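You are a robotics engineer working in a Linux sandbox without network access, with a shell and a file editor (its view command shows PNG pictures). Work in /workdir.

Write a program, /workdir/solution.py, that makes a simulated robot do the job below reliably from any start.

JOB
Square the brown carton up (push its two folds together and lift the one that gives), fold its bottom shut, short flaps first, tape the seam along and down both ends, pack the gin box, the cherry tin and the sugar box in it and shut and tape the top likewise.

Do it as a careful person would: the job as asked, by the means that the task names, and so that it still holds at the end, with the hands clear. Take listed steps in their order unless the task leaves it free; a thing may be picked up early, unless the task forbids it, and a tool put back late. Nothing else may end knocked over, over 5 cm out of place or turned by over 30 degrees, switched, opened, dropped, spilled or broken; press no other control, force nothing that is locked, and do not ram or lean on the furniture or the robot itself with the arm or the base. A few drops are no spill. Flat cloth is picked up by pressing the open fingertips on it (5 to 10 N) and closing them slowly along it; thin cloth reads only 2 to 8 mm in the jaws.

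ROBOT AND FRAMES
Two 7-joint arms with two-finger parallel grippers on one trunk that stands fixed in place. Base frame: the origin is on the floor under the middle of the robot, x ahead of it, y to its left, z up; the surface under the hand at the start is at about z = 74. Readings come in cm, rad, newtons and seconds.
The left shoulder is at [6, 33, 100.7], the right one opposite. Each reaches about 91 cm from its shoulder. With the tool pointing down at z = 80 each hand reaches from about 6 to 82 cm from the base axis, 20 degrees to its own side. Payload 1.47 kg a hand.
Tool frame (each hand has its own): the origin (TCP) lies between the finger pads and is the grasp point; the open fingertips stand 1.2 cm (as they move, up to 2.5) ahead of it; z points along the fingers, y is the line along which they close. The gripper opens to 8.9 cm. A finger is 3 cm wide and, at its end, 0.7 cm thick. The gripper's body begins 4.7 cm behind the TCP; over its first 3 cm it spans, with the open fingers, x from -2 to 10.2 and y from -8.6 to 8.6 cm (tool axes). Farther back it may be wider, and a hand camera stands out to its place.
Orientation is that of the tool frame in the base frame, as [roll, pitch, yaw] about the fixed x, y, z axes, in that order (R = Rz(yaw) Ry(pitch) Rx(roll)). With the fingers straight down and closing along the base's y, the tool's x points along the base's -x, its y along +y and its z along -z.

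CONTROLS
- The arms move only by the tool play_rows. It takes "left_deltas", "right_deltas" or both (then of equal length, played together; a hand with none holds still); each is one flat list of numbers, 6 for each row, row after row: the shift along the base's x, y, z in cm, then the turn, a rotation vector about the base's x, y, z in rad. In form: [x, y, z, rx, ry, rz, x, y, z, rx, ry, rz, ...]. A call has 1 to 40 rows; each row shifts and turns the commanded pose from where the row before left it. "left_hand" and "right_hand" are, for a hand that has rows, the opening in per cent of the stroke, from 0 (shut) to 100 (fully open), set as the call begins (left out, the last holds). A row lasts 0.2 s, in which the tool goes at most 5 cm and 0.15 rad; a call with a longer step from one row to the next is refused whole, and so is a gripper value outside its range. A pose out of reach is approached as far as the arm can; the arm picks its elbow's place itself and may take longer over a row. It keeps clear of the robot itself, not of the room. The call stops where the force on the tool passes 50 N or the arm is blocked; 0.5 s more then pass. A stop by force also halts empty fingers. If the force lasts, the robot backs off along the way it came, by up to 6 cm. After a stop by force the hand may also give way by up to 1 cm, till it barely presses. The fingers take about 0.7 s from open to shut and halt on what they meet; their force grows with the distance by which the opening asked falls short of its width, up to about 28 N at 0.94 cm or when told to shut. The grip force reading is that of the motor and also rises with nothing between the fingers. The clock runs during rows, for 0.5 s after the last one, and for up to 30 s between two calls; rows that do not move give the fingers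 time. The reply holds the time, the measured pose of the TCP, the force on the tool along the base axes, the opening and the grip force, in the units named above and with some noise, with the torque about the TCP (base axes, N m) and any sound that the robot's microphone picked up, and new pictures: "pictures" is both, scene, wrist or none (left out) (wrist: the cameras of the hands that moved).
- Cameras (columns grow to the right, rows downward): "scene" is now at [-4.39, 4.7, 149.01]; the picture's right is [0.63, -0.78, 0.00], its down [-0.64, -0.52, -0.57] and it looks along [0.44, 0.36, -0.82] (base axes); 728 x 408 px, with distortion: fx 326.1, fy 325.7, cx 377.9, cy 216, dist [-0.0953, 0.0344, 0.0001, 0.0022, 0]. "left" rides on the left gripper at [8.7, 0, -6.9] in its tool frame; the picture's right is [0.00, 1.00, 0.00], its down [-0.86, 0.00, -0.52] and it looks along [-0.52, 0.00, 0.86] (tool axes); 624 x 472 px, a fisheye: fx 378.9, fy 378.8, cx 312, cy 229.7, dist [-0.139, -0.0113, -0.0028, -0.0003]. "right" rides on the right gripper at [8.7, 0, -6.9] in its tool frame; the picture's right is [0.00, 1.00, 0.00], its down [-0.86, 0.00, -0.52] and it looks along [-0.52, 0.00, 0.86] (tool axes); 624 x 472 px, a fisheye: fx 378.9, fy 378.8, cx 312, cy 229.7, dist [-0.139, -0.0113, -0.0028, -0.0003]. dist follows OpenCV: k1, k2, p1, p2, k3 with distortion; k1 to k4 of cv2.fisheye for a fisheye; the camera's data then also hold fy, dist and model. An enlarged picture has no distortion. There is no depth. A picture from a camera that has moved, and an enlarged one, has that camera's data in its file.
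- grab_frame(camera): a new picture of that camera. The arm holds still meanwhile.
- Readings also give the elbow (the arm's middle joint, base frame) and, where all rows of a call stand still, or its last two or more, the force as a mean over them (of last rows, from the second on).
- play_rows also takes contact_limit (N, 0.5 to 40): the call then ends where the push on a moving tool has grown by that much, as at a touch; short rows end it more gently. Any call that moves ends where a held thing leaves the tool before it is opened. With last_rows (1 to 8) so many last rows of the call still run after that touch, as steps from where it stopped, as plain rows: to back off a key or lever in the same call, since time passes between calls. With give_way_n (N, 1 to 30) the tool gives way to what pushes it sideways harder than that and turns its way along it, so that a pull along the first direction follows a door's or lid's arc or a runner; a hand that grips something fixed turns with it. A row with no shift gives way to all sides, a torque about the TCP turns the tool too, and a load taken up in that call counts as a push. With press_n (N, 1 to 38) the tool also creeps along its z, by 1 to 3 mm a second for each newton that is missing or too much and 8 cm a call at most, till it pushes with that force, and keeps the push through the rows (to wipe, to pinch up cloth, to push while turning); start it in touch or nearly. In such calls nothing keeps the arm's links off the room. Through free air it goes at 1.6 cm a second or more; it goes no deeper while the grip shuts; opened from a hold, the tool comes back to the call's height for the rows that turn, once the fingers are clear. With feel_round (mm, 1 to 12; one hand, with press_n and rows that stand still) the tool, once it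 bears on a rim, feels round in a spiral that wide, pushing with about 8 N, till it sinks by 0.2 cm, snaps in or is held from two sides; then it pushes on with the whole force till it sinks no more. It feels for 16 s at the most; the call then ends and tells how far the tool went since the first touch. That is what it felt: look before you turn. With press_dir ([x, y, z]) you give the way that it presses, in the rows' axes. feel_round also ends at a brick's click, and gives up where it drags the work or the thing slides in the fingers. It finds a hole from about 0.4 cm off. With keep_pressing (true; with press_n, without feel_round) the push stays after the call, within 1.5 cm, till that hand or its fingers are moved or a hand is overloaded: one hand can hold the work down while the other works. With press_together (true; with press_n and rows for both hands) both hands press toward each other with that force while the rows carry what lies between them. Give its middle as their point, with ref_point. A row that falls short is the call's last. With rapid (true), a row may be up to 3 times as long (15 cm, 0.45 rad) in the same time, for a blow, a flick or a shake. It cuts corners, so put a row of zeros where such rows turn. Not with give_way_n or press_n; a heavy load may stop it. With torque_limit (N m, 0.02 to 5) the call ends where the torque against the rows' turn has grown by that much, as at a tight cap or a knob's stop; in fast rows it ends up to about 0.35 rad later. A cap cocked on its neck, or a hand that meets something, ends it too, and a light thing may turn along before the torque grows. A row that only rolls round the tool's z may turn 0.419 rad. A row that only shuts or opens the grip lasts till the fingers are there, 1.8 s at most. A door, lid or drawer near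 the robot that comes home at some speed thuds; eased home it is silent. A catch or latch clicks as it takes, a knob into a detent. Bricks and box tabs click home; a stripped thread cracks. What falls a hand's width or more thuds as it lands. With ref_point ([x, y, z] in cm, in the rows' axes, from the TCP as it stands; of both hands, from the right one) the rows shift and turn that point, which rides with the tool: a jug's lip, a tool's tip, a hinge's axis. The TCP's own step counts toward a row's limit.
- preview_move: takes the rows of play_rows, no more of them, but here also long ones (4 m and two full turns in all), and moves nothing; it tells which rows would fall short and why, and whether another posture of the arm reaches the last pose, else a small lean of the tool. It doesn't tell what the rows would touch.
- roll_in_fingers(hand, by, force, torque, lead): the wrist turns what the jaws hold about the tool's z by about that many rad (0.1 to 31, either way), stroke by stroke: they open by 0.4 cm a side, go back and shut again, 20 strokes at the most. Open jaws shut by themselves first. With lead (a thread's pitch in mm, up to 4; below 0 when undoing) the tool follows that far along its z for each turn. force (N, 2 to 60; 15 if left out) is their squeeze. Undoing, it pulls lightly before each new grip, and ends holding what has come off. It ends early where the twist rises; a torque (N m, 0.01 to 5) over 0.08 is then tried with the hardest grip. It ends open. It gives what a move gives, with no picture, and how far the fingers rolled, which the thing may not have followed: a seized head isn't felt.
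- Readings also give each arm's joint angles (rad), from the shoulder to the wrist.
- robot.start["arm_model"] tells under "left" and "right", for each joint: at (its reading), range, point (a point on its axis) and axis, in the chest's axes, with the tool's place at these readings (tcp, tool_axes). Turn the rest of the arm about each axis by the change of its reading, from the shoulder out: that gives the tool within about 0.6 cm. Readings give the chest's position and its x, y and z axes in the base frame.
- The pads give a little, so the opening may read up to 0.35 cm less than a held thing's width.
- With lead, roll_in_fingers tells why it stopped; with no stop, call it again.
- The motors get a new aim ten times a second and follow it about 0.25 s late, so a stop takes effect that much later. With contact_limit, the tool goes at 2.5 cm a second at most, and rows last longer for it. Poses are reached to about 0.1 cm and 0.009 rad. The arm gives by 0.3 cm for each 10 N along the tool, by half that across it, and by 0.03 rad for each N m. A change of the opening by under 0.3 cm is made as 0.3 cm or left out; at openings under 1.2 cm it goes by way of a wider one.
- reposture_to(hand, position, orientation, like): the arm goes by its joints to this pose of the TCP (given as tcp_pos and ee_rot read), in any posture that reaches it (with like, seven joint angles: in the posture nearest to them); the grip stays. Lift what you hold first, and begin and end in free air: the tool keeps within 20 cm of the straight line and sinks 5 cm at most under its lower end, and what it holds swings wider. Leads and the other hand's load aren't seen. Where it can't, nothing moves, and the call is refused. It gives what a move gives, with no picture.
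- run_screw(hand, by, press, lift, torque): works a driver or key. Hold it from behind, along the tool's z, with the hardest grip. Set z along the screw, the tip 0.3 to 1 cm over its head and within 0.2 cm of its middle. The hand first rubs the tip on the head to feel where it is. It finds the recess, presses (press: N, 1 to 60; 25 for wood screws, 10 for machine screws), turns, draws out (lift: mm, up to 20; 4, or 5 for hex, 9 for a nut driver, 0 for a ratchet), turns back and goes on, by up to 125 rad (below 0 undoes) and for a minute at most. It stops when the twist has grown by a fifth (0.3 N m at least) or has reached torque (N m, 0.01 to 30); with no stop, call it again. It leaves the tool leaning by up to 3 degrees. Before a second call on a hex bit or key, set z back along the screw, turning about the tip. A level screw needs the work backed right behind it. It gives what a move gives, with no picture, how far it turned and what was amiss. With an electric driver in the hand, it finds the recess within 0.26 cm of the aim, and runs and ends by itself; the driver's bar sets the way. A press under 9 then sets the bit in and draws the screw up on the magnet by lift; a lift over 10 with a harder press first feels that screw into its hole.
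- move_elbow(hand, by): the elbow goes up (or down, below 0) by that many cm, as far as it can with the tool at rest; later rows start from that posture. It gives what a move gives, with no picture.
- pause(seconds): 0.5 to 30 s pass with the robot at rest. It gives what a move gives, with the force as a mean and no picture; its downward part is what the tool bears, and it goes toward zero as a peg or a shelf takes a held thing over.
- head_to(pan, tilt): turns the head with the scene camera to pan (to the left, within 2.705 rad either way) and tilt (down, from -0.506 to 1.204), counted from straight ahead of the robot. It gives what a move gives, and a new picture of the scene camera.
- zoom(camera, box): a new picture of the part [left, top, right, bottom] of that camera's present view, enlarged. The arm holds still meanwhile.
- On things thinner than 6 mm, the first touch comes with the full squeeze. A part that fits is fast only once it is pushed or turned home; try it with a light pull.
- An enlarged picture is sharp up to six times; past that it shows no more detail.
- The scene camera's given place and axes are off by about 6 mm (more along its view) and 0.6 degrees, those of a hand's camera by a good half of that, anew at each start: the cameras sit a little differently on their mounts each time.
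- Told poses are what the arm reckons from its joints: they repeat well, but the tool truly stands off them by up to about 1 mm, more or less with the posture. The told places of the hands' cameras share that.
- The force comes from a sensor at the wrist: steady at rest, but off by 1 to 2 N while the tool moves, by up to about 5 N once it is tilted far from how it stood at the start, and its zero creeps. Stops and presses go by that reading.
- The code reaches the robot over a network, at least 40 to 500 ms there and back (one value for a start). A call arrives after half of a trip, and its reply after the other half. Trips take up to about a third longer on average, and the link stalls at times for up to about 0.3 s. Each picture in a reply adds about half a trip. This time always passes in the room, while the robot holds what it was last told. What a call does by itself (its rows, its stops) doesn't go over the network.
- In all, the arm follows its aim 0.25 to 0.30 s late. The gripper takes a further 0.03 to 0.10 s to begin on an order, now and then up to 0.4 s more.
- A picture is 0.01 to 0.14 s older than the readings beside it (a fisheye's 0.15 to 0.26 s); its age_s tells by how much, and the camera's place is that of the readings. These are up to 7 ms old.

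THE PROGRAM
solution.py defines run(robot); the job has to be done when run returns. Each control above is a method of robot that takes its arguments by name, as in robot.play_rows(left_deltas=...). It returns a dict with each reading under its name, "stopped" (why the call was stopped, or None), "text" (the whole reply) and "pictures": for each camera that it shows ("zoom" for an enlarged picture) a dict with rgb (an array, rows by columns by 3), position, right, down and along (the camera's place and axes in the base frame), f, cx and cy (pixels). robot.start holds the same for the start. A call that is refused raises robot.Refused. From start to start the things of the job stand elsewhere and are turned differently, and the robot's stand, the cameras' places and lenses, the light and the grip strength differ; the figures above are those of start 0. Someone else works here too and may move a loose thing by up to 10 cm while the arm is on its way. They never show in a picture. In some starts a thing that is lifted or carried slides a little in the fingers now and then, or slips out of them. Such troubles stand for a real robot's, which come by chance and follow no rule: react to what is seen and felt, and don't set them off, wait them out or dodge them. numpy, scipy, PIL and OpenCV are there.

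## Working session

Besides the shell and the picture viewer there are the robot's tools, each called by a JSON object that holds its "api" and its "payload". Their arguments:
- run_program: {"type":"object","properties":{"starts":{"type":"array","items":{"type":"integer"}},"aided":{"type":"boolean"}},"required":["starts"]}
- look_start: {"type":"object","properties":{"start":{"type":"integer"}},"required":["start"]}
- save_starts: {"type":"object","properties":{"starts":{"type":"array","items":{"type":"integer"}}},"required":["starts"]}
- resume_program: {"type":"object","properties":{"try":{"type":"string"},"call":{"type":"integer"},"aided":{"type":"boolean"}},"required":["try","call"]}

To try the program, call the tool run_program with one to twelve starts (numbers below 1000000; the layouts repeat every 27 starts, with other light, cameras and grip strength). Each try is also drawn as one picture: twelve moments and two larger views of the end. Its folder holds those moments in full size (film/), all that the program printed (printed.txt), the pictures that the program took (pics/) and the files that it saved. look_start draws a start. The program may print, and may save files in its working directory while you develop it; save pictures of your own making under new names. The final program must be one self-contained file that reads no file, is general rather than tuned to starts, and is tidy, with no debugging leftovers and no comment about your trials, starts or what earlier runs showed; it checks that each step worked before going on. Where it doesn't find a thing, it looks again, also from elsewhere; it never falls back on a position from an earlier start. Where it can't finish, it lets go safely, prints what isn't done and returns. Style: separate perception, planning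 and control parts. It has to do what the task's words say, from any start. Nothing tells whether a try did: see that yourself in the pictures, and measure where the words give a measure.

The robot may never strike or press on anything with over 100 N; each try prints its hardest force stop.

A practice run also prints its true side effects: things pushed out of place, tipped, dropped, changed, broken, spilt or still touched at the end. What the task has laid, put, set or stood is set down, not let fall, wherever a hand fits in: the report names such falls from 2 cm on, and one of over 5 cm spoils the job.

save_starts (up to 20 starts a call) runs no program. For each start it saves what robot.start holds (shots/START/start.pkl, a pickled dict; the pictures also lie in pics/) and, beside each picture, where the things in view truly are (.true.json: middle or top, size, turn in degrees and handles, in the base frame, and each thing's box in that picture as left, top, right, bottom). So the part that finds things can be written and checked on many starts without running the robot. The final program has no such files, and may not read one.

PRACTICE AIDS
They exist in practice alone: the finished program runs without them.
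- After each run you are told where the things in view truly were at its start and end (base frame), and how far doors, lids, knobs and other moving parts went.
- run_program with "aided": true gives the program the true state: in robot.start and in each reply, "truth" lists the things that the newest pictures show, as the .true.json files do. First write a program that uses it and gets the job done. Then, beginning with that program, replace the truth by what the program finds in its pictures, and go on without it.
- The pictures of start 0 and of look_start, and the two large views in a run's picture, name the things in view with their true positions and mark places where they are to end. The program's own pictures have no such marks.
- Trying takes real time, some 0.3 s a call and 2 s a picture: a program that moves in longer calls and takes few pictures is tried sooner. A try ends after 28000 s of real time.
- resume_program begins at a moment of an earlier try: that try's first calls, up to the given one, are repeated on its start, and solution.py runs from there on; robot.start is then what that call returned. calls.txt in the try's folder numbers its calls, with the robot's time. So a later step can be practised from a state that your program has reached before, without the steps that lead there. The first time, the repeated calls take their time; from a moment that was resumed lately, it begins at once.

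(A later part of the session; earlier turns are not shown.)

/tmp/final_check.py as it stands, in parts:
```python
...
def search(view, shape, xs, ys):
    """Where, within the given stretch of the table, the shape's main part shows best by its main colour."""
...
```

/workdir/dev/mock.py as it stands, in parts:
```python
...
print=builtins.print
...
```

View /workdir/runs/072_start65/film.png

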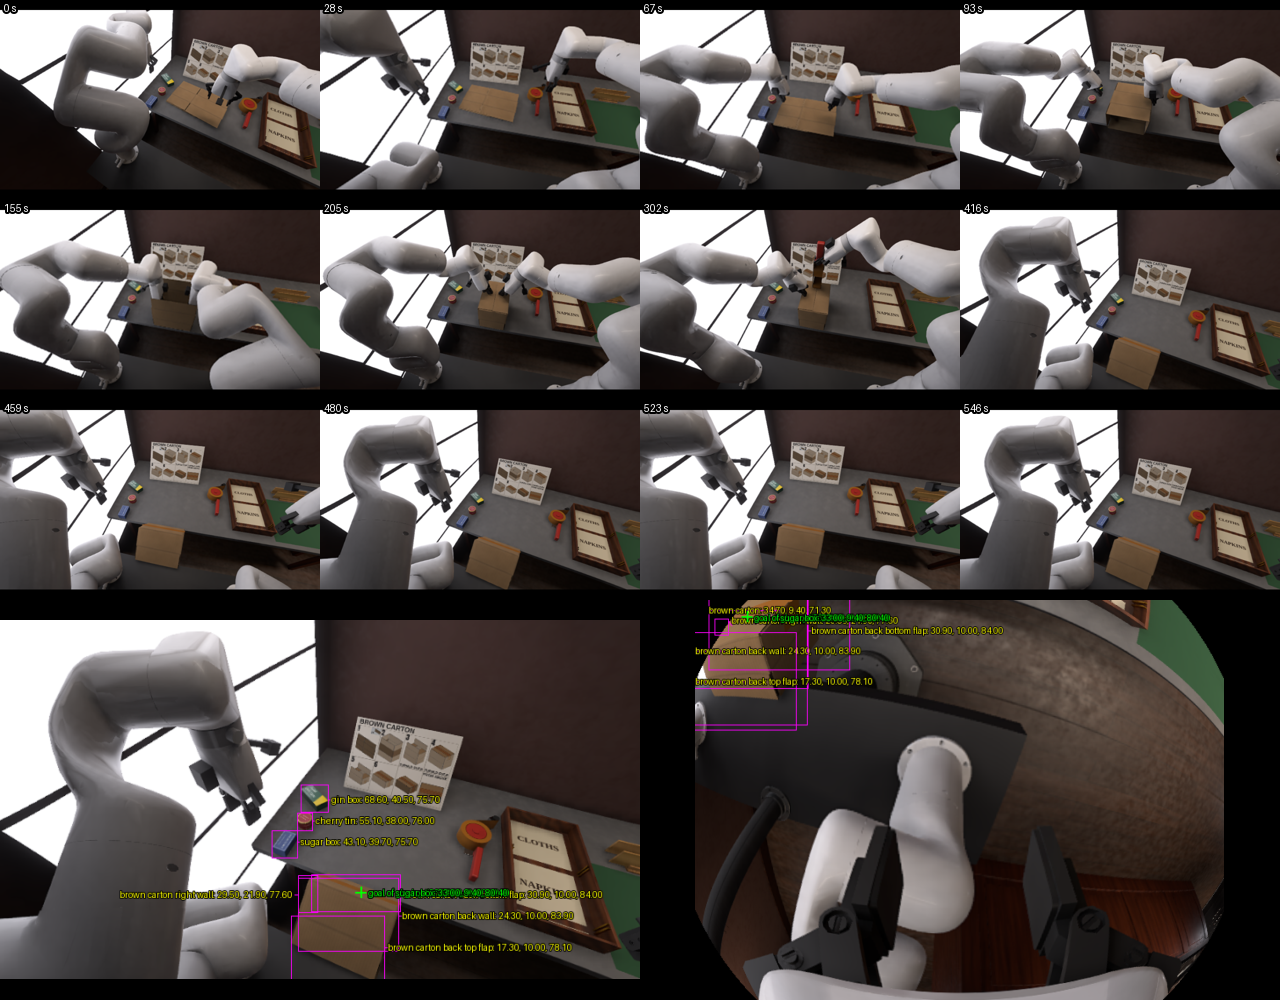

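```bash
cd /workdir; sed -n 203,214p runs/072_start65/calls.txt | cut -c1-420; grep -n "room" runs/072_start65/log.txt | head -2; ls runs/072_start65/pics | sed -n '/^19[0-9]/p;/^2[01]/p' | tr '\n' ' '; cat src/p2_arm.py
```

```text
203 386.0 s play_rows
204 387.4 s play_rows
205 388.7 s play_rows
206 390.1 s play_rows
207 390.2 s zoom
208 392.8 s play_rows
209 396.1 s reposture_to
210 397.5 s play_rows
211 403.1 s reposture_to
212 403.4 s zoom
213 405.8 s play_rows
214 408.9 s reposture_to
3:room 37.75 51.25 (83.0 11.5 2.0) fix [ 0.15 -0.01 -0.25  0.    0.01 -0.  ] [ 0.12 -0.12  0.09  0.    0.   -0.  ] [-0.1   0.21  0.03 -0.   -0.   -0.  ]
192_scene.json 192_scene.png 193_right.json 193_right.png 207_right.json 207_right.png 214_zoom.json 214_zoom.png 215_zoom.json 215_zoom.png # ================================================================ planning: free room and arm postures

@dataclass
class Bulk:
    """A box with rounded corners that stands on the table; it may lean toward its x by so many degrees."""
    spot: Spot
    half: tuple
    top: float
    rounding: float = 0.0
    lean: float = 0.0

    def distance(self, points):
        p = self.spot.local(points)
        out = np.abs(p @ turn(Y, self.lean)[:, :2]) - self.half
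        aside = np.linalg.norm(np.maximum(out, 0), axis=-1) + np.minimum(out.max(-1), 0) - self.rounding
        return np.maximum(aside, p[..., 2] - self.top)


@dataclass
class Balls:
    centres: np.ndarray
    radii: np.ndarray
    top = 0.0    # there is no use in going over them

    def distance(self, points):
        return (np.linalg.norm(points[..., None, :] - self.centres, axis=-1) - self.radii).min(-1)


def bulks(things):
    """What the goods and the tape gun take up where they lie."""
    out = []
    for name, spot in things.items():
        if name == GUN:
            roll, nose = (Spot(*spot.world(p)[:2], spot.yaw) for p in (ROLL, (16, -2.5, 0)))
            out += [Bulk(spot, (6.8, 1), 4.4), Bulk(roll, (0, 0), 5.7, 5.3), Bulk(nose, (9.5, 2.5), 5.9)]
        else:
            length, width, height = GOODS[name]
            rounding = width / 2 if length == width else 0
            out.append(Bulk(spot, (length / 2 - rounding, width / 2 - rounding), height, rounding))
    return out


def fixtures(room):
    """The leaflet and the window."""
    return [Bulk(Spot(*room.leaflet.world((6, 0, 0))[:2], room.leaflet.yaw), (6, LEAFLET + 1), 27, lean=25),
            Bulk(Spot(50, room.left + 50.5, 0), (150, 50), 200)]


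def clearance(points, obstacles):
    return min((bulk.distance(points).min() for bulk in obstacles), default=np.inf)


@dataclass
class Load:
    """What a hand holds, in its tool frame: balls round it (place, radius), and the side that may not point down."""
    balls: list
    top: np.ndarray


LIGHT_LOAD = Load([], -Z)


class Arm:
    """Kinematics of one arm, on many postures at once."""

    def __init__(self, start, hand):
        model = start['arm_model'][hand]
        chest, origin = np.array(start['chest axes']).T, np.array(start['chest position'])
        self.rest = np.array(model['at'])
        self.low, self.high = np.array(model['range']).T
        self.points = np.array(model['point']) @ chest.T + origin
        self.axes = np.array([unit(a) for a in model['axis']]) @ chest.T
        self.tcp = chest @ model['tcp'] + origin
        tool = chest @ np.array(model['tool_axes']).T
        self.tool = frame(tool[:, 2], tool[:, 0])
        self.skew = [np.cross(np.eye(3), a) for a in self.axes]
        self.side, self.load = SIDES[hand], LIGHT_LOAD

    def forward(self, q):
        spin, shift = np.tile(np.eye(3), (len(q), 1, 1)), np.zeros((len(q), 3))
        points, axes = np.empty((2, len(q), 7, 3))
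        for i, (point, skew) in enumerate(zip(self.points, self.skew)):
            points[:, i], axes[:, i] = spin @ point + shift, spin @ self.axes[i]
            d = (q[:, i] - self.rest[i])[:, None, None]
            spin = spin @ (np.eye(3) + np.sin(d) * skew + (1 - np.cos(d)) * (skew @ skew))
            shift = points[:, i] - spin @ point
        return spin @ self.tcp + shift, spin @ self.tool, points, axes

    def solve(self, pose, q, rounds):
        """Least joint motion to the pose; gives the postures and how far each falls short."""
        for _ in range(rounds):
            p, tool, points, axes = self.forward(q)
            miss = np.hstack([(pose[0] - p) / 30, rotvec(pose[1] @ tool.transpose(0, 2, 1))])
            jt = np.concatenate([np.cross(axes, p[:, None] - points) / 30, axes], axis=2)
            step = (jt @ np.linalg.solve(jt.transpose(0, 2, 1) @ jt + 1e-4 * np.eye(6), miss[..., None]))[..., 0]
            step *= 0.3 / np.maximum(np.abs(step).max(1, keepdims=True), 0.3)
            q = np.clip(q + step, self.low, self.high)
        return q, 30 * np.abs(miss).max(1)

    def balls(self, q):
        """Centres and radii of balls that hold the links, and of those that hold the hand."""
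        p, tool, points, axes = self.forward(q)
        shoulder, upper, elbow, wrist = (points[:, i] for i in (1, 2, 3, 4))
        fore = wrist + axes[:, 4] * np.sum(axes[:, 4] * (elbow - wrist), 1, keepdims=True)
        out = axes[:, 3] * self.side    # the forearm is cranked to this side
        links = [(elbow + out * 7, 6), (fore + (wrist - fore) * 0.27 + out * 7, 6), (elbow - out * 2, 6)]
        links += [(upper, 7), ((shoulder + upper) / 2, 8)]
        links += [(wrist + axes[:, 5] * s, 5.5) for s in (-3.5, 3.5)]
        links += [(fore + (wrist - fore) * s, 6) for s in (0.25, 0.5, 0.75)]
        links += [(p - tool[:, :, 2] * s, 5) for s in (22, 27)]
        parts = [((0, 3, 0), 2.5), ((0, -3, 0), 2.5), ((0, 5.5, -6), 3.2), ((0, -5.5, -6), 3.2),
                 ((8.5, 0, -7.5), 3.2), ((-3, 0, -16), 5), ((0, 0, -12), 5)]
        hand = [(p + tool @ np.array(place, float), r) for place, r in parts + self.load.balls]
        return [(np.stack([c for c, _ in group], 1), np.array([r for _, r in group])) for group in (links, hand)]

    def clearance(self, q, obstacles):
        """Free room (cm) between each posture and the obstacles."""
        return np.min([(bulk.distance(centres) - radii).min(1)
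                       for centres, radii in self.balls(q) for bulk in obstacles], 0)

    def margin(self, q, room):
        """Free room (cm) round each posture. Joint limits and singular postures count in; a near touch counts extra."""
        (links, radii), (hand, hand_radii) = self.balls(q)
        every, all_radii = np.concatenate([links, hand], 1), np.r_[radii, hand_radii]
        fixed = np.minimum(*(bulk.distance(every) - all_radii + 0.5 for bulk in fixtures(room)))
        mast = np.hypot(every[..., 0] + 8, every[..., 1]) - all_radii - 6
        table = links[..., 2] - radii - TABLE - 6
        limits = 25 * np.minimum(q - self.low, self.high - q)
        stretch = 25 * (q[:, 3:4] - 0.35)
        singular = 12 * (np.hypot(np.sin(q[:, 1:2]), np.cos(q[:, 2:3])) - 0.25)
        upset = 25 * (self.forward(q)[1][:, 2:] @ self.load.top + 0.25)
        near = fixed + 3 * np.minimum(fixed - 1.5, 0)
        return np.concatenate([near, mast, table, limits, stretch, singular, upset], 1).min(1)

    def trace(self, q, way):
        """The postures that each of q passes through on the way's straight lines, and how far they fall short."""
        for a, b in zip(way, way[1:]):
            distance, angle = gap(a, b)
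            count = int(max(distance / 3, angle / 0.12)) + 1
            for k in range(1, count + 1):
                q, short = self.solve(between(a, b, k / count), q, 3)
                yield q, short

    def follow(self, q, way, room):
        """The least margin while each posture follows the way, and where it ends."""
        worst = self.margin(q, room)
        for after, short in self.trace(q, way):
            calm, q = 15 * (0.6 - np.abs(after - q).max(1)), after
            worst = np.minimum.reduce([worst, calm, np.where(short > 0.3, -20 - short, self.margin(q, room))])
        return worst, q

    def would_touch(self, q, way, room):
        """Whether the arm would run into the leaflet or the window if it followed the way from the posture."""
        free = self.clearance(np.vstack([q] + [after for after, _ in self.trace(q[None], way)]), fixtures(room))
        return free.min() < min(-0.3, free[0] - 0.1)

    def postures(self, pose):
        """Postures that reach the pose, with the elbow in many places."""
        toward = np.radians(bearing(pose[0] - pose[1][:, 2] * 25 - self.points[0]))
        seeds = [[toward + swing, pitch, -swing, 1.8, 0, 1.2, roll] for swing in np.linspace(-1.2, 1.2, 7)
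                 for pitch in (-0.4, 0.5) for roll in (-2, 0, 2)]
        q, short = self.solve(pose, np.array(seeds), 40)
        return q[short < 0.05]

    def best_posture(self, way, room, now=None, obstacles=()):
        """The posture at the way's first pose that leaves most room: on the way, and on the swing to it from now."""
        q = self.postures(way[0])
        if not len(q):
            return -99.0, -99.0, None
        on_way = self.follow(q, way, room)[0]
        on_swing = np.full(len(q), np.inf)
        # Plain postures are preferred; an upright upper arm leaves open which way the robot turns it.
        cost = np.abs(q[:, [2, 4]]) @ (1.0, 0.4) + 3 * (np.abs(q[:, 2]) > 2.2) + 2 * (np.abs(q[:, 1]) < 0.12)
        if now is not None:
            allowed = max(0.0, 3 - self.margin(now[None], room)[0])
            for share in np.linspace(0.06, 0.94, 15):
                passing = now + (q - now) * share
                on_swing = np.minimum.reduce([on_swing, self.margin(passing, room) + allowed,
                                              self.clearance(passing, obstacles)])
            cost += 0.1 * np.abs(q - now).sum(1)
        least = np.minimum(on_way, on_swing)
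        best = np.argmax(np.minimum(least, 6) + np.minimum(least - 2, 0) - cost)
        return on_way[best], on_swing[best], q[best]
```

```bash
cd /workdir; sed -n '/== 18/,$p' runs/072_start72/log.txt | grep -v "  roll" | cut -c1-330 | head -64; grep -n "room" runs/072_start72/log.txt | head -1
```

```text
== 18 tape call 353 t 699.2
carton (46.2 13.9 14.9) -> (46.4 13.7 14.5) q0.89 h0.00 k0.99 
sight tape gun (38.5 -9.3 -17.6) (38.5 -9.4 -17.5) 0.94 0.05
gripped t 724.0 | l [23.0, 31.98, 116.0] F[0.0, -0.2, -1.1] w0.0 | r [42.69, -10.7, 76.84] F[-0.7, 1.6, 4.4] w2.21
weights [ 0.1  0.2 -3. ] [ 0.4  0.1 -3.2] [ 0.89  0.54 -0.87  1.28  1.21  1.57  1.3 ]
  slip h [ 0.04  0.05 -0.13] about v -0.6 about w -0.2
choose [5.89]
carton (46.4 13.7 14.5) -> (46.4 14.0 15.4) q0.96 h0.42 k0.99 err 0.34 0.48 z79.2 yaw 0.7
held t 753.5 | l [36.26, 11.02, 87.2] F[-3.4, 1.2, 9.2] w3.88 | r [60.13, 1.75, 111.27] F[0.4, -0.1, -3.2] w2.21
  #  bB=90 bT=90 bW=91 fB=90 fT=90 lB=90 lT=90 lW=89 rB=90 rT=90 | ([43.9, 21.4, 79.2], 15.0, 90)
seat [ 0.32 -0.01 -0.33] [ 0.01 -0.09  0.  ]
aside t 793.7 | l [43.36, 19.95, 86.86] F[-4.3, -0.1, 8.2] w0.0 | r [51.51, 14.82, 105.14] F[0.9, 0.2, 5.2] w2.21
  #  bB=90 bT=90 fB=90 fT=90 lB=90 lT=90 lW=89 rB=90 rT=90 rW=89 | ([43.9, 21.4, 79.2], 15.0, 90)
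  slip h [ 0.13 -0.03 -0.12] about v -0.4 about w 0.0
  slip h [ 0.15  0.15 -0.05] about v -1.2 about w -1.1
carton (46.4 13.7 14.5) -> (46.5 13.7 14.9) q0.96 h0.00 k1.00 err 0.19 0.20 z79.2 yaw -0.0
tape contrast [0.34 0.34 0.34 0.34 0.35 0.35 0.35 0.36 0.35 0.35 0.36 0.37]
tape contrast [0.28 0.28 0.29 0.25]
== 19 return_gun call 430 t 830.3
  slip h [ 0.17  0.1  -0.03] about v -0.9 about w -0.2
SOUND short time_s: 841.1
left_tcp_pos: [23.02, 31.99, 115.97]
left_ee_rot: [-3.141, -0.003, -0.264]
left_wrist_force: [0.2, -0.6, -1.1]
left_ft_torque: [0.11, 0.03, -0.01]
left_gripper_width: 0.0
left_gripper_force: 21.9
left_joint angles: [0.059, -0.939, -0.002, 2.182, 0.0, 1.895, -0.206]
left_elbow: [-14.48, 34.19, 122.22]
right_tcp_pos: [42.66, -10.78, 85.45]
right_ee_rot: [-3.138, -0.777, -0.318]
right_wrist_force: [-0.1, 0.2, -3.5]
right_ft_torque: [0.01, 0.35, 0.02]
right_gripper_width: 2.21
right_gripper_force: 26.3
right_joint angles: [3.063, -1.031, -1.834, 2.323, 1.344, -1.653, -0.609]
right_elbow: [32.2, -30.02, 114.59]
right hand out of reach, approached as far as the arm can: row 1 (row 1: joint 1, 6 at its end (1 is at the shoulder); short by 1.1 cm and 0.0 rad)
right joints allow a turn about the tool's z of: [3.665, -2.443]
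chest position: [0.03, -0.01, 100.7]
chest axes: [[1.0, 0.0, -0.0001], [0.0, 1.0, 0.0], [0.0001, 0.0, 1.0]]
head pan, tilt: [0.199, 0.901] {'contact_limit': 8}
at t 841.1 | l [23.02, 31.99, 115.97] F[0.2, -0.6, -1.1] w0.0 | r [42.66, -10.78, 85.45] F[-0.1, 0.2, -3.5] w2.21
Beginning a step anew: a move has ended short.
Traceback (most recent call last):
  File "solution.py", line 1996, in set_gun_down
    hands.move(down, contact_limit=8)
    ~~~~~~~~~~^^^^^^^^^^^^^^^^^^^^^^^
  File "solution.py", line 1368, in move
    raise Trouble('a move has ended short')
<run_path>.Trouble: a move has ended short

TROUBLE t 841.1 | l [23.02, 31.99, 115.97] F[0.2, -0.6, -1.1] w0.0 | r [42.66, -10.78, 85.45] F[-0.1, 0.2, -3.5] w2.21
  # TROUBLE bB=90 bT=90 bW=91 fB=90 fT=90 lB=90 lT=90 lW=89 rT=90 | ([44.1, 21.4, 79.2], 15.0, 90)
  slip h [ 0.25  0.03 -0.11] about v -0.7 about w -0.1
SOUND short time_s: 866.0
left_tcp_pos: [23.0, 31.99, 115.98]
left_ee_rot: [-3.141, -0.003, -0.264]
left_wrist_force: [0.3, -0.4, -1.2]
left_ft_torque: [0.08, 0.03, 0.0]
left_gripper_width: 2.01
left_gripper_force: 0.1
left_joint angles: [0.059, -0.941, -0.002, 2.182, 0.0, 1.897, -0.206]
left_elbow: [-14.48, 34.19, 122.22]
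3:room 18.5 61.25 (66.5 17.1 1.0) fix [ 0.12  0.18 -0.18 -0.    0.   -0.  ] [-0.28 -0.02  0.34 -0.   -0.   -0.  ] [ 0.    0.01 -0.05 -0.    0.    0.  ]
```

```bash
cd /workdir; grep -n -B12 -A14 "passed its limit" runs/072_start68/log.txt | cut -c1-260 | head -60;  grep -n "room" runs/072_start68/log.txt | head -1
```

```text
15-drag t 73.1 | l [53.12, 19.97, 77.37] F[1.8, -0.6, 4.6] w0.0 | r [53.33, -8.78, 77.71] F[3.0, 0.6, 6.0] w0.0
16-carton (55.0 5.6 0.0) -> (55.5 5.6 2.0) q1.00 h0.01 k0.99 err 0.00 0.08 yaw 1.0
17-flat (55.5 5.6 2.0) (55.5 5.6 2.0)
18-choose [6.2]
19-carton (55.5 5.6 2.0) -> (55.5 5.5 2.1) q0.99 h0.00 k1.00 err -0.04 0.03 yaw 1.1
20-push t 90.0 | l [54.82, 26.6, 76.63] F[-1.5, 22.1, 2.8] w0.0 | r [56.52, -15.42, 76.85] F[-0.4, -23.0, 4.3] w0.0
21-lift t 95.1 | l [55.0, 18.0, 76.44] F[0.1, 2.1, -2.8] w0.0 | r [56.16, -10.79, 91.73] F[0.1, -2.5, 0.6] w0.0
22-  #  bW=91 lW=89 rW=89 | ([55.6, 2.8, 74.3], -89.0, 0)
23-pressed t 110.8 | l [55.0, 18.08, 76.48] F[-0.2, 4.5, -2.4] w0.0 | r [56.27, -10.31, 89.08] F[-2.7, -2.3, 13.9] w0.0
24-  #  bW=85 lW=95 | ([55.7, 2.1, 74.2], -88.0, 0)
25-leave t 114.3 | l [54.79, 22.99, 92.53] F[0.4, -1.0, -1.7] w0.0 | r [56.12, -10.46, 88.33] F[-0.4, -0.1, 3.5] w0.0
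26-  #  bW=83 lW=97 | ([55.7, 2.5, 74.2], -88.0, 0)
27:STOP stopped in row 17 (right hand): the force on the tool passed its limit at 57 N (the readings are from after the stop); the commanded pose is now the measured one
28-at t 119.1 | l [55.16, 25.75, 92.7] F[0.3, -1.2, -1.4] w0.0 | r [56.61, -1.96, 86.99] F[-0.5, 1.0, 0.5] w0.0
29-identify 20 (56.7 -0.8 3.1) [0.58 0.6  0.61 0.62 0.63 0.64 0.64 0.64 0.64 0.66 0.67 0.69 0.71 0.75 0.82 0.86 0.87 0.89 0.92 0.94 0.94 0.86 0.8  0.77 0.78 0.77] [0.78 0.8  0.81 0.82 0.83 0.84 0.84 0.82 0.83 0.85 0.87 0.88 0.9  0.92 0.94 0.96 0.97 0.99 0.99 1
30:Beginning a step anew: a move did not get to its end: stopped in row 17 (right hand): the force on the tool passed its limit at 57 N (the readings are from after the stop); the commanded pose is now the measured one.
31-Traceback (most recent call last):
32-  File "solution.py", line 1766, in raise_walls
33-    hands.move(plan['bend'], step=1.0)
34-    ~~~~~~~~~~^^^^^^^^^^^^^^^^^^^^^^^^
35-  File "solution.py", line 1361, in move
36-    raise Trouble(f'a move did not get to its end: {stopped}')
37:<run_path>.Trouble: a move did not get to its end: stopped in row 17 (right hand): the force on the tool passed its limit at 57 N (the readings are from after the stop); the commanded pose is now the measured one
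38-
39-TROUBLE t 131.0 | l [22.99, 32.02, 116.02] F[0.1, -0.6, -0.2] w2.01 | r [22.99, -32.99, 116.01] F[-0.4, -0.1, 0.4] w2.01
40-  # TROUBLE  | ([56.3, 7.3, 74.2], -87.0, 0)
41-choose [6.]
42-carton (56.7 -0.8 3.1) -> (56.7 -0.8 3.3) q0.94 h0.00 k1.00 err 0.01 -0.06 yaw 0.3
43-push t 152.5 | l [55.51, 20.59, 76.62] F[-1.2, 9.5, 0.4] w0.0 | r [57.75, -12.4, 90.94] F[-1.9, -7.8, 9.9] w0.0
44-lift t 154.0 | l [55.7, 18.03, 76.5] F[-0.3, 5.8, -2.0] w0.0 | r [57.7, -10.9, 92.4] F[-0.9, -4.5, 9.9] w0.0
45-  #  bW=98 lW=82 rW=82 | ([56.7, 3.9, 74.3], -87.0, 1)
46-pressed t 156.7 | l [55.7, 18.01, 76.49] F[0.1, 5.4, -2.2] w0.0 | r [57.73, -10.89, 92.4] F[-2.1, -4.8, 13.1] w0.0
47-  #  bW=98 lW=82 rW=82 | ([56.7, 3.9, 74.3], -87.0, 1)
48-leave t 160.2 | l [55.33, 22.68, 92.65] F[0.1, -0.9, -1.0] w0.0 | r [57.72, -10.63, 92.43] F[-0.3, -2.0, 13.2] w0.0
49-  #  bW=98 lW=82 rW=82 | ([56.7, 3.9, 74.2], -87.0, 0)
50-bend t 165.4 | l [55.33, 22.67, 92.61] F[0.4, -0.9, -1.2] w0.0 | r [56.96, 3.1, 87.86] F[-1.7, -5.3, 14.8] w0.0
51-  #  bW=45 lW=135 rW=135 | ([56.9, 4.5, 74.2], -87.0, 0)
3:room 47.0 51.25 (95.4 13.5 -3.0) fix [ 0.15 -0.28  0.52  0.01  0.   -0.01] [-0.    0.12 -0.01 -0.   -0.    0.  ] [ 0.08  0.01 -0.26 -0.    0.    0.  ]
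```

```bash
cd /workdir; grep -n "right_joint angles\|has to swing\|refused\|^laid\|^sight\|preview\|FAILED\|out of reach" runs/072_start72/log.txt | cut -c1-250 | tail -32; echo; grep -c "gun has to swing" runs/0{69,70,72}_*/log.txt | grep -v ":0"; grep "refused" runs/0{69,70,72}_*/log.txt | cut -c1-200
```

```text
2:sightings 15
54:sight tape gun (38.4 -9.1 -18.4) (38.1 -9.5 -17.9) 0.94 0.05
100:laid t 364.6 | l [23.0, 32.04, 115.95] F[0.2, -0.5, -0.7] w0.0 | r [42.6, -10.33, 77.17] F[0.9, 0.0, -1.0] w2.21
101:sight tape gun (38.4 -9.1 -18.4) (38.5 -9.3 -17.6) 0.94 0.04
119:sight gin box (58.7 54.5 2.8) (58.6 54.6 1.7) 0.86 0.0
122:sight gin box (58.5 51.2 2.8) (58.4 51.2 0.7) 0.96 0.0
138:sight cherry tin (39.0 51.5 3.5) (39.0 51.7 3.8) 0.99 0.0
154:sight sugar box (28.6 46.5 6.3) (28.6 46.4 5.7) 0.99 0.0
198:sight tape gun (38.5 -9.3 -17.6) (38.5 -9.4 -17.5) 0.94 0.05
256:right_joint angles: [3.063, -1.031, -1.834, 2.323, 1.344, -1.653, -0.609]
258:right hand out of reach, approached as far as the arm can: row 1 (row 1: joint 1, 6 at its end (1 is at the shoulder); short by 1.1 cm and 0.0 rad)
291:right_joint angles: [3.067, -1.009, -1.82, 2.313, 1.367, -1.653, -0.618]
293:right hand out of reach, approached as far as the arm can: row 1 (row 1: joint 1, 6 at its end (1 is at the shoulder); short by 2.1 cm and 0.0 rad)
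326:right_joint angles: [3.067, -1.019, -1.841, 2.325, 1.347, -1.644, -0.604]
328:right hand out of reach, approached as far as the arm can: row 1 (row 1: joint 1, 6 at its end (1 is at the shoulder); short by 1.2 cm and 0.0 rad)
361:right_joint angles: [3.063, -1.009, -1.813, 2.311, 1.372, -1.653, -0.623]
363:right hand out of reach, approached as far as the arm can: row 1 (row 1: joint 1, 6 at its end (1 is at the shoulder); short by 2.2 cm and 0.0 rad)
396:right_joint angles: [3.06, -1.031, -1.827, 2.325, 1.344, -1.655, -0.609]
398:right hand out of reach, approached as far as the arm can: row 1 (row 1: joint 1, 6 at its end (1 is at the shoulder); short by 1.2 cm and 0.0 rad)
431:right_joint angles: [3.061, -1.005, -1.812, 2.313, 1.37, -1.655, -0.625]
433:right hand out of reach, approached as far as the arm can: row 1 (row 1: joint 1, 6 at its end (1 is at the shoulder); short by 2.4 cm and 0.0 rad)
466:right_joint angles: [3.061, -1.03, -1.833, 2.327, 1.342, -1.655, -0.606]
468:right hand out of reach, approached as far as the arm can: row 1 (row 1: joint 1, 6 at its end (1 is at the shoulder); short by 1.3 cm and 0.0 rad)
485:  # FAILED bB=90 bT=90 bW=91 fB=90 fT=90 lB=90 lT=90 lW=89 rT=90 | ([44.1, 21.4, 79.2], 15.0, 90)
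486:FAILED in 19 return_gun
487:preview right hand would fall short: row 3, 4, 5, 6, 7 (row 3: joint 1, 6 at its end (1 is at the shoulder); short by 4.2 cm and 0.0 rad; another posture of the arm reaches the last pose)
488:The gun has to swing [ 2.19 -0.96 -1.16  2.07  2.15 -0.5  -0.87]
489:The posture was refused right [ 2.19 -0.96 -1.16  2.07  2.15 -0.5  -0.87] [ 0.81 -0.34  0.02  2.51 -0.98  0.88  1.77]
491:laid t 1011.2 | l [22.99, 32.0, 115.98] F[-0.1, -0.4, -1.7] w2.01 | r [42.56, -10.44, 76.88] F[-0.3, -0.2, 2.3] w2.21

runs/069_start45/log.txt:2
runs/070_start58/log.txt:1
runs/072_start72/log.txt:1
runs/069_start43/log.txt:The posture was refused right [ 1.3  -1.18 -0.36  2.13 -0.4   2.13  0.68] [ 0.07  0.15  0.18  2.32 -1.81  0.31  2.1 ]
runs/069_start45/log.txt:The posture was refused right [ 2.33 -1.25 -1.05  2.13  1.75 -0.76 -0.61] [ 0.99 -0.35 -0.15  2.51 -1.04  0.92  1.8 ]
runs/069_start45/log.txt:Beginning a step anew: a move was refused: it found no way there; nothing moved.
runs/069_start45/log.txt:    raise Refused(got["refused"])
runs/069_start45/log.txt:    raise Trouble(f'a move was refused: {refusal}')
runs/069_start45/log.txt:<run_path>.Trouble: a move was refused: it found no way there; nothing moved
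runs/069_start45/log.txt:    raise Refused(got["refused"])
runs/069_start45/log.txt:    raise Trouble(f'a move was refused: {refusal}')
runs/069_start45/log.txt:<run_path>.Trouble: a move was refused: it found no way there; nothing moved
runs/069_start45/log.txt:The posture was refused right [ 2.33 -1.24 -1.05  2.13  1.76 -0.76 -0.62] [ 0.99 -0.35 -0.15  2.51 -1.04  0.92  1.8 ]
runs/069_start49/log.txt:The posture was refused right [-0.5  -0.97  0.19  2.17  0.16  1.93 -0.6 ] [ 0.88  0.12 -0.05  1.86  0.01  1.16  2.43]
runs/070_start58/log.txt:The posture was refused right [-0.68  0.13  1.04  1.98  2.53 -0.38 -2.5 ] [ 1.09 -0.58 -0.54  2.58  1.22  0.14  0.49]
runs/070_start58/log.txt:Beginning a step anew: a move was refused: it found no way there; nothing moved.
runs/070_start58/log.txt:    raise Refused(got["refused"])
runs/070_start58/log.txt:    raise Trouble(f'a move was refused: {refusal}')
runs/070_start58/log.txt:<run_path>.Trouble: a move was refused: it found no way there; nothing moved
runs/070_start58/log.txt:    raise Refused(got["refused"])
runs/070_start58/log.txt:    raise Trouble(f'a move was refused: {refusal}')
runs/070_start58/log.txt:<run_path>.Trouble: a move was refused: it found no way there; nothing moved
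runs/070_start59/log.txt:The posture was refused left [-1.57 -0.54  1.61  1.81  0.19  1.46 -1.26] [ 0.78  0.22 -0.16  1.62  0.02  1.69 -0.03]
runs/072_start63/log.txt:The posture was refused left [-1.97 -0.57  1.72  1.68  0.58  1.4  -0.7 ] [ 0.54  0.19 -0.02  1.7   0.    1.26 -0.32]
runs/072_start72/log.txt:The posture was refused right [ 2.19 -0.96 -1.16  2.07  2.15 -0.5  -0.87] [ 0.81 -0.34  0.02  2.51 -0.98  0.88  1.77]
```

```bash
cd /workdir; sed -n '/== 6/,$p' runs/072_start71/log.txt | grep -v "^  File\|^    \|Traceback\|run_path\|^$\|TROUBLE" | cut -c1-220 | head -120; grep -n "room" runs/072_start71/log.txt | head -1
```

```text
== 6 tape call 105 t 212.3
carton (50.3 5.6 0.9) -> (50.5 5.5 0.7) q0.93 h0.00 k1.00 err 0.34 -0.17 z87.1 yaw 2.1
sight tape gun (49.6 -22.6 3.5) (49.6 -22.5 3.3) 0.93 0.05
gripped t 240.8 | l [22.98, 32.02, 115.95] F[-0.1, 0.0, -0.2] w0.0 | r [53.92, -22.24, 76.92] F[1.6, -0.2, 1.1] w2.21
SOUND 124 heard: thud
STOP stopped in row 10 (right hand): the held thing left the tool; the commanded pose is now the measured one
at t 243.8 | l [23.0, 32.02, 115.95] F[0.2, 0.1, -0.2] w0.0 | r [53.99, -22.23, 97.5] F[1.0, 0.1, 0.3] w0.0
Beginning a step anew: a move did not get to its end: stopped in row 10 (right hand): the held thing left the tool; the commanded pose is now the measured one.
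carton (50.5 5.5 0.7) -> (50.5 5.5 0.7) q0.93 h0.00 k1.00 err 0.32 -0.19 z87.1 yaw 2.1
sight tape gun (49.6 -22.5 3.3) (38.0 -31.9 83.4) 0.0 1.0
stances (0.85, 1.26) (0.63, 0.75) (0.62, 0.41)
find tape gun (49.5 -27.4 -4.4) 0.85 True False False
choose [2.74]
choose [8.15]
move gun (49.5 -27.4 -4.4) (49.7 -27.6 30.0) (-1, 45, 0)
STOP stopped in row 4 (right hand): the force on the tool changed by as much as was asked; the commanded pose now lies on the row's line, as far along as the tool got
at t 281.7 | l [22.97, 32.03, 115.95] F[-0.4, -0.1, 0.0] w1.99 | r [53.09, -27.57, 77.27] F[0.0, 2.2, 0.0] w5.52
missed with 3.96
Beginning a step anew: the tape gun is not between the fingers.
TRUE MOVE 144 red tape gun [ 58.8 -29.2  78.6] [ 60.1 -27.   76.7] 12.0 176
carton (50.5 5.5 0.7) -> (50.5 5.5 0.6) q0.93 h0.00 k1.00 err 0.26 -0.17 z87.1 yaw 2.0
sight tape gun (49.5 -27.4 -4.4) (54.0 -28.6 -20.7) 0.28 0.0
stances (0.71, 0.59) (0.39, -0.08) (0.3, -0.08)
find tape gun (51.1 -27.1 6.2) 0.71 True False False
choose [3.46]
choose [8.15]
move gun (51.1 -27.1 6.2) (49.7 -27.6 30.0) (-1, 45, 0)
lifted t 331.5 | l [23.0, 32.02, 115.96] F[-0.2, -0.1, 0.0] w1.99 | r [55.15, -26.68, 103.04] F[0.8, 0.7, -3.5] w2.21
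  gun ([60.2, -27.9, 100.6], 6.0, 170, [[50.8, -27.2, 102.2]])
swung t 336.2 | l [23.0, 32.03, 115.95] F[-0.1, 0.0, -0.2] w1.99 | r [52.11, -26.56, 103.06] F[0.5, -0.2, -4.3] w2.21
  gun ([52.6, -23.5, 98.3], 44.0, 83, [[49.1, -27.3, 106.3]])
laid t 345.5 | l [22.98, 32.03, 115.96] F[-0.3, 0.2, -0.2] w1.99 | r [52.15, -26.59, 87.63] F[-0.9, -0.6, 1.7] w2.21
  gun ([51.4, -24.5, 82.3], 47.0, 90, [[46.9, -29.4, 89.1]])
TRUE MOVE 166 red tape gun [ 51.4 -24.5  82.3] [ 47.4 -29.3  80.1] 49.0 90
  gun ([47.4, -29.3, 80.1], 49.0, 90, [[41.2, -36.4, 81.2]])
stances (0.8, 2.6) (0.7, 2.2) (0.67, 1.23)
find tape gun (44.1 -38.5 43.7) 0.8 False False False
sight tape gun (44.1 -38.5 43.7) (41.6 -35.2 44.1) 0.46 0.04
stances (0.8, 2.6) (0.7, 2.19) (0.67, 1.23)
find tape gun (44.1 -38.5 43.8) 0.8 False False False
choose [7.63]
choose [7.79]
move gun (44.1 -38.5 43.8) (49.7 -21.6 0.0) (1, 0, 0)
STOP stopped in row 2 (right hand): the force on the tool changed by as much as was asked; the commanded pose now lies on the row's line, as far along as the tool got
at t 373.3 | l [22.99, 32.02, 115.96] F[-0.4, 0.1, -0.1] w1.99 | r [46.3, -36.38, 84.81] F[-0.6, -0.3, 1.8] w5.47
Beginning a step anew: something is in the way of a hand.
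carton (50.5 5.5 0.6) -> (50.6 5.5 0.7) q0.93 h0.00 k1.00 err 0.36 -0.16 z87.1 yaw 2.1
sight tape gun (44.1 -38.5 43.8) (41.6 -35.3 44.2) 0.46 0.04
STOP stopped in row 2 (right hand): the force on the tool passed its limit at 62 N (the readings are from after the stop); the commanded pose is now the measured one
at t 392.3 | l [22.98, 32.03, 115.96] F[-0.5, 0.1, -0.3] w1.99 | r [47.32, -35.67, 85.13] F[1.6, 1.6, 4.9] w5.93
Beginning a step anew: a move did not get to its end: stopped in row 2 (right hand): the force on the tool passed its limit at 62 N (the readings are from after the stop); the commanded pose is now the measured one.
carton (50.6 5.5 0.7) -> (50.5 5.5 0.7) q0.93 h0.00 k1.00 err 0.35 -0.17 z87.1 yaw 2.1
sight tape gun (44.1 -38.5 43.8) (41.5 -35.2 44.8) 0.45 0.04
stances (0.8, 2.61) (0.7, 2.18) (0.67, 1.24)
find tape gun (44.0 -38.4 44.1) 0.8 False False False
choose [7.62]
choose [7.79]
move gun (44.0 -38.4 44.1) (49.7 -21.6 0.0) (1, 0, 0)
STOP stopped in row 2 (right hand): the force on the tool changed by as much as was asked; the commanded pose now lies on the row's line, as far along as the tool got
at t 423.4 | l [22.99, 32.02, 115.96] F[-0.4, 0.2, -0.2] w1.99 | r [46.18, -36.36, 84.78] F[-0.4, 0.0, 1.4] w5.52
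Beginning a step anew: something is in the way of a hand.
carton (50.5 5.5 0.7) -> (50.5 5.5 0.7) q0.93 h0.00 k1.00 err 0.33 -0.19 z87.1 yaw 2.1
stances (0.8, 2.61) (0.69, 2.17) (0.67, 1.24)
find tape gun (44.0 -38.4 44.1) 0.8 False False False
choose [7.89]
shove (44.0 -38.4 44.1) [5.51 7.12 0.  ] (8, 0)
  gun ([47.3, -29.2, 80.1], 49.0, 90, [[41.1, -36.3, 81.2]])
STOP stopped in row 4 (right hand): the force on the tool changed by as much as was asked; the commanded pose now lies on the row's line, as far along as the tool got
at t 450.7 | l [22.99, 32.02, 115.96] F[-0.6, 0.1, -0.2] w1.99 | r [53.32, -29.8, 80.92] F[0.7, -0.8, 1.4] w0.0
TRUE MOVE 214 red tape gun [ 47.1 -28.9  80.1] [ 48.  -27.9  80.2] 50.0 90
drag t 454.8 | l [22.97, 32.02, 115.96] F[-0.6, 0.1, -0.2] w1.99 | r [54.45, -28.47, 80.99] F[-0.7, -3.1, 8.5] w0.0
TRUE MOVE 215 red tape gun [ 48.  -27.9  80.2] [ 48.9 -27.1  80.9] 53.0 90
drag t 456.0 | l [22.96, 32.03, 115.96] F[-0.6, 0.2, -0.1] w1.99 | r [55.66, -27.11, 81.33] F[-1.3, -3.4, 14.9] w0.0
TRUE MOVE 216 red tape gun [ 48.9 -27.1  80.9] [ 49.7 -26.2  81.5] 54.0 90
drag t 457.1 | l [22.95, 32.04, 115.96] F[-0.6, 0.2, -0.1] w1.99 | r [56.88, -25.57, 81.66] F[-0.6, -1.8, 19.3] w0.0
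drag t 458.3 | l [22.95, 32.03, 115.97] F[-0.7, 0.1, -0.1] w1.99 | r [57.97, -24.14, 81.54] F[-1.3, -3.0, 17.6] w0.0
TRUE MOVE 218 red tape gun [ 50.2 -25.5  81.7] [ 50.9 -24.6  82.2] 55.0 90
drag t 459.5 | l [22.96, 32.04, 115.96] F[-0.5, 0.1, -0.1] w1.99 | r [59.09, -22.65, 81.51] F[0.2, 0.0, 16.9] w0.0
shoved t 459.5 | l [22.96, 32.04, 115.96] F[-0.5, 0.1, -0.1] w1.99 | r [59.09, -22.65, 81.51] F[0.2, 0.0, 16.9] w0.0
  gun ([50.9, -24.6, 82.2], 55.0, 90, [[47.0, -30.2, 88.8]])
TRUE MOVE 220 red tape gun [ 50.9 -24.6  82.2] [ 48.5 -28.3  80.2] 63.0 90
stances (0.85, 2.65) (0.69, 2.0) (0.68, 1.4)
find tape gun (48.1 -38.8 61.5) 0.85 False False False
choose [5.05]
choose [7.79]
move gun (48.1 -38.8 61.5) (49.7 -21.6 0.0) (1, 0, 0)
STOP stopped in row 2 (right hand): the force on the tool changed by as much as was asked; the commanded pose now lies on the row's line, as far along as the tool got
at t 487.4 | l [22.99, 32.03, 115.96] F[-0.7, 0.2, -0.1] w1.99 | r [49.52, -36.16, 84.82] F[0.1, -0.4, 1.7] w5.52
Beginning a step anew: something is in the way of a hand.
carton (50.5 5.5 0.7) -> (50.5 5.5 0.7) q0.93 h0.00 k1.00 err 0.29 -0.14 z87.1 yaw 2.1
stances (0.85, 2.68) (0.69, 2.02) (0.61, 0.82)
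find tape gun (47.4 -38.8 58.4) 0.85 False False False
choose [7.9]
shove (47.4 -38.8 58.4) [5.71 6.96 0.  ] (8, 0)
  gun None
STOP stopped in row 4 (right hand): the force on the tool changed by as much as was asked; the commanded pose now lies on the row's line, as far along as the tool got
at t 514.9 | l [22.99, 32.02, 115.96] F[-0.7, 0.4, 0.0] w1.99 | r [54.09, -28.08, 81.98] F[0.7, -0.4, 0.3] w0.0
drag t 521.0 | l [22.99, 32.02, 115.96] F[-0.5, 0.3, -0.1] w1.99 | r [55.17, -26.67, 81.09] F[-0.4, -1.3, 1.6] w0.0
TRUE MOVE 248 red tape gun [ 48.4 -27.8  80.2] [ 49.3 -27.2  81. ] 70.0 87
drag t 525.1 | l [22.97, 32.03, 115.96] F[-0.6, 0.3, -0.1] w1.99 | r [56.62, -25.41, 81.26] F[-0.1, -2.2, 10.8] w0.0
TRUE MOVE 249 red tape gun [ 49.3 -27.2  81. ] [ 50.2 -26.3  81.6] 73.0 83
drag t 526.2 | l [22.97, 32.03, 115.96] F[-0.6, 0.2, -0.1] w1.99 | r [57.83, -23.92, 81.37] F[1.3, -0.4, 10.7] w0.0
TRUE MOVE 250 red tape gun [ 50.2 -26.3  81.6] [ 50.9 -25.4  82. ] 74.0 81
drag t 527.4 | l [22.98, 32.03, 115.96] F[-0.5, 0.3, -0.1] w1.99 | r [58.82, -22.54, 81.13] F[0.7, -1.7, 8.7] w0.0
TRUE MOVE 251 red tape gun [ 50.9 -25.4  82. ] [ 51.6 -24.4  82.5] 76.0 79
drag t 528.6 | l [22.98, 32.03, 115.96] F[-0.5, 0.4, -0.1] w1.99 | r [59.92, -21.05, 80.93] F[1.0, -0.6, 5.5] w0.0
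shoved t 528.6 | l [22.98, 32.03, 115.96] F[-0.5, 0.4, -0.1] w1.99 | r [59.92, -21.05, 80.93] F[1.0, -0.6, 5.5] w0.0
  gun ([51.6, -24.4, 82.5], 76.0, 79, [[50.3, -31.2, 89.0]])
TRUE MOVE 253 red tape gun [ 51.6 -24.4  82.5] [ 47.2 -28.6  80.1] 66.0 90
stances (0.84, 2.67) (0.69, 2.04) (0.58, 0.72)
find tape gun (46.7 -38.9 61.9) 0.84 False False False
choose [7.69]
choose [7.79]
move gun (46.7 -38.9 61.9) (49.7 -21.6 0.0) (1, 0, 0)
STOP stopped in row 2 (right hand): the force on the tool changed by as much as was asked; the commanded pose now lies on the row's line, as far along as the tool got
at t 555.8 | l [22.99, 32.02, 115.96] F[-0.6, 0.3, -0.3] w1.99 | r [48.19, -36.32, 84.79] F[-0.1, -0.6, 1.5] w5.52
  # FAILED bB=48 bW=92 fB=48 lB=89 lW=88 rB=90 rW=88 | ([50.0, -2.5, 87.1], 1.0, 90)
FAILED in 6 tape
END after 6 tape call 264 real 802
3:room 32.5 50.75 (81.0 -3.1 6.0) fix [ 0.43  0.08  1.34 -0.    0.01 -0.01] [-0.3   0.01 -0.08 -0.   -0.01  0.  ] [ 0.28  0.09  0.07 -0.    0.    0.  ]
```

```bash
cd /workdir; cat dev/mock.py | head -90; ls shots | tr '\n' ' '; grep -h "^lift t\|^pressed t" runs/0{69,70,72}_*/log.txt | python3 -c "
import sys,re
L=[l for l in sys.stdin]; o=[]
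for a,b in zip(L,L[1:]):
    if a.startswith('lift') and b.startswith('pressed'):
        z=lambda s: float(re.search(r'\| r \[[^,]+, [^,]+, ([^\]]+)\]',s)[1]); o.append(round(z(a)-z(b),2))
print(sorted(o))"
```

```text
import sys,pickle,time,inspect,traceback,builtins
sys.path.insert(0,'/workdir')
import solution as S
from solution import *
print=builtins.print
L=pickle.load(open('/workdir/dev/layouts.pkl','rb')); RM=pickle.load(open('/workdir/dev/rooms.pkl','rb'))
V='-v' in sys.argv
for n in 'rivals log show truth slip goods check check_all in_hand troubled swung rolled'.split(): setattr(S,n,(lambda *a,**k:None))
if V: S.log=lambda *a: print('    ',*[S._f(x) for x in a])
S.print=lambda *a: print('   !',*a)
def why(a,q,room):
    q=q[None]; (l,r),(h,hr)=a.balls(q); e,er=np.concatenate([l,h],1),np.r_[r,hr]; lf,w=(b.distance(e)-er+.5 for b in fixtures(room))
    T=dict(sing=12*(np.hypot(np.sin(q[:,1:2]),np.cos(q[:,2:3]))-.25),win=w+3*np.minimum(w-1.5,0),leaf=lf+3*np.minimum(lf-1.5,0),mast=np.hypot(e[...,0]+8,e[...,1])-er-6,table=l[...,2]-r-TABLE-6,lim=25*np.minimum(q-a.low,a.high-q),stretch=25*(q[:,3:4]-.35),upset=25*(a.forward(q)[1][:,2:]@a.load.top+.25))
    k=min(T,key=lambda k:T[k].min()); return k+str(T[k].argmin())
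class Mock:
    class Refused(Exception): pass
    def __init__(s,st):
        s.start=st; s.arms={h:Arm(st,h) for h in HANDS}; s.q={h:np.array(st[h+'_joint angles'],float) for h in HANDS}
        s.cmd={h:s.fk(h) for h in HANDS}; s.t=0; s.reset(); s.w=dict(left=8.9,right=8.9)
    def reset(s): s.m={}; s.why={}
    def low(s,k,v): s.m[k]=min(s.m.get(k,99),float(v))
    def fk(s,h): p,R,_,_=s.arms[h].forward(s.q[h][None]); return p[0],R[0]
    def note(s,h):
        a=s.arms[h]; m=a.margin(s.q[h][None],s.job.room)[0]
        if m<s.m.get(h[0],99): s.why[h[0]]=why(a,s.q[h],s.job.room)+'/'+inspect.stack()[1].function[:4]
        s.low(h[0],m)
        B={k:s.arms[k].balls(s.q[k][None]) for k in HANDS}
        c={k:np.vstack([g[0][0] for g in B[k]]) for k in HANDS}; r={k:np.concatenate([g[1] for g in B[k]]) for k in HANDS}
        D=np.linalg.norm(c['left'][:,None]-c['right'][None],axis=-1)-r['left'][:,None]-r['right'][None]
        if D.min()+2<s.m.get('arms',99): s.why['arms']='%d-%d/'%np.unravel_index(D.argmin(),D.shape)+inspect.stack()[1].function[:4]
        s.low('arms',D.min()+2)
        j=s.job; T={n:p for n,p in j.things.items() if n not in j.hands.held.values() and n not in s.busy}
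        P=hand_points(s.fk(h),s.w[h]); s.low('things',clearance(P,bulks(T))+1)
        s.low('fix',clearance(P,fixtures(j.room)))
        if any(f.function in('drag','pick','take_gun','put_gun_back') and 'self' in f.frame.f_locals and f.frame.f_locals['self'] is j for f in inspect.stack(0)[:8]): s.low('carton',clearance(P,j.obstacles()[1:])+.5)
        if j.hands.held.get(h)==GUN:
            p,R=s.fk(h); G=p+(np.vstack([SHAPES[GUN].points-Z*2.9,block((3,3,5.5),ROLLER)])-GRASP)@(R@GRASP_AXES.T).T
            s.low('gunfix',clearance(G,fixtures(j.room)))
    def reply(s):
        o=dict(stopped=None,text='heard: rip snap' if s.snap else 'heard: rip',time_s=s.t)
        for h in HANDS:
            p,R=s.fk(h); o[h+'_tcp_pos']=p; o[h+'_ee_rot']=Rotation.from_matrix(R).as_euler('xyz'); o[h+'_joint angles']=s.q[h]; o[h+'_gripper_width']=s.w[h]
        return o
    snap=False; busy=()
    def play_rows(s,**k):
        for h in HANDS:
            if h+'_hand' in k: s.w[h]=k[h+'_hand']*.089
            if s.job.hands.held[h] and h+'_hand' not in k: s.w[h]=GRIPS[s.job.hands.held[h]][1]-.4
        rows={h:np.reshape(k[h+'_deltas'],(-1,6)) for h in HANDS if h+'_deltas' in k}
        for i in range(len(next(iter(rows.values())))):
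            d=0.2
            for h,r in rows.items():
                assert np.linalg.norm(r[i,:3])<=5 and np.linalg.norm(r[i,3:])<=.15
                s.cmd[h]=s.cmd[h][0]+r[i,:3],Rotation.from_rotvec(r[i,3:]).as_matrix()@s.cmd[h][1]
                q,short=s.arms[h].solve(s.cmd[h],s.q[h][None],4); s.low('jump',1.5-np.abs(q[0]-s.q[h]).max()*2); s.q[h]=q[0]; s.low('short'+h[0],1.3-short[0]); s.note(h)
                if 'contact_limit' in k: d=max(d,np.linalg.norm(r[i,:3])/2.5)
            s.t+=d
        s.t+=.8; s.snap=s.job.hands.held.get('right')==GUN and 32<np.degrees(np.arcsin((s.cmd['right'][1]@GRASP_AXES.T)[2,1]))<40 and s.cmd['right'][0][2]<TABLE+s.job.shape.top+12
        return s.reply()
    def reposture_to(s,hand,position,orientation,like):
        s.cmd[hand]=np.array(position),Rotation.from_euler('xyz',orientation).as_matrix(); q0=s.q[hand]; q1=np.array(like)
        if s.job.hands.held[hand]==GUN and '-g' in sys.argv: print('   gun',q0.round(1),q1.round(1))
        for f in np.linspace(0,1,12): s.q[hand]=q0+(q1-q0)*f; s.note(hand)
        s.t+=3.5; return s.reply()
    def preview_move(s,right_deltas):
        way=[s.cmd['right']]
        for r in np.reshape(right_deltas,(-1,6)): way.append((way[-1][0]+r[:3],Rotation.from_rotvec(r[3:]).as_matrix()@way[-1][1]))
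        m=s.arms['right'].follow(s.q['right'][None],way,s.job.room)[0][0]
        if m<-3: print('   gun swings')
        return dict(text='every row is in reach' if m>=-3 else '')
    def pause(s,seconds): s.t+=seconds; return s.reply()
def trial(n):
    st=pickle.load(open(f'/workdir/shots/{n}/start.pkl','rb')); r=Mock(st); job=r.job=Job(r); h=job.hands
    T=L[n][1]; f=T['flat carton']
    def survey():
        job.park(); h.room=Room(RM[n][0],RM[n][1],Spot(*RM[n][2])); job.things={k:Spot(**v) for k,v in T.items() if k!='flat carton'}; job.spot=Spot(f['x'],f['y'],f['yaw']+90); job.gun_home=job.things[GUN]
        for hand,names in (('left',GOODS),('right',[GUN])):
            for side in (90,-90): job.swing(hand,[look_pose([middle_of(k,job.things[k]) for k in names],job.room,side,job.obstacles())])
            job.park(hand)
    job.survey=survey
    def confirm(a,t): job.shape,job.spot=a,t
    job.confirm=confirm; job.find_carton=job.look_round=lambda:None; job.stand_back=job.park; job.check_tape=lambda:job.park()
    job.gun_seat=lambda:np.zeros(3)
    def sight(hand,name):
        r.busy=(name,); p,R=r.fk(hand); C=np.array([[0,1,0],[-.86,0,-.52],[-.52,0,.86]]); pic=dict(st['pictures'][hand]); pic.update(position=p+R@(8.7,0,-6.9),right=R@C[0],down=R@C[1],along=R@C[2])
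        px=View(pic,np.zeros(6),(38,46)).project(job.things[name].world(SHAPES[name].points)); ins=((px>0)&(px<(624,400))).all(1).mean()
        if ins<.8: print('   view',name,'%.2f'%ins)
        return True
    job.sight=sight; S.share_seen=lambda *a:1; job.eyes.wrist=lambda h:None
    h.forces=lambda:dict.fromkeys(HANDS,np.zeros(3)); h.force=lambda k:np.array([0,20*SIDES[k],20.])
0 1 10 11 12 13 14 15 16 17 18 19 2 20 21 22 23 24 25 26 27 28 29 3 4 5 6 7 8 9 [-0.03, -0.03, -0.03, -0.02, -0.02, -0.02, -0.01, -0.01, -0.01, -0.01, -0.01, -0.01, -0.01, 0.0, 0.0, 0.0, 0.0, 0.0, 0.0, 0.01, 0.01, 0.01, 0.01, 0.01, 0.01, 0.01, 0.01, 0.01, 0.01, 0.01, 0.02, 0.02, 0.02, 0.02, 0.03, 0.03, 2.65]
```

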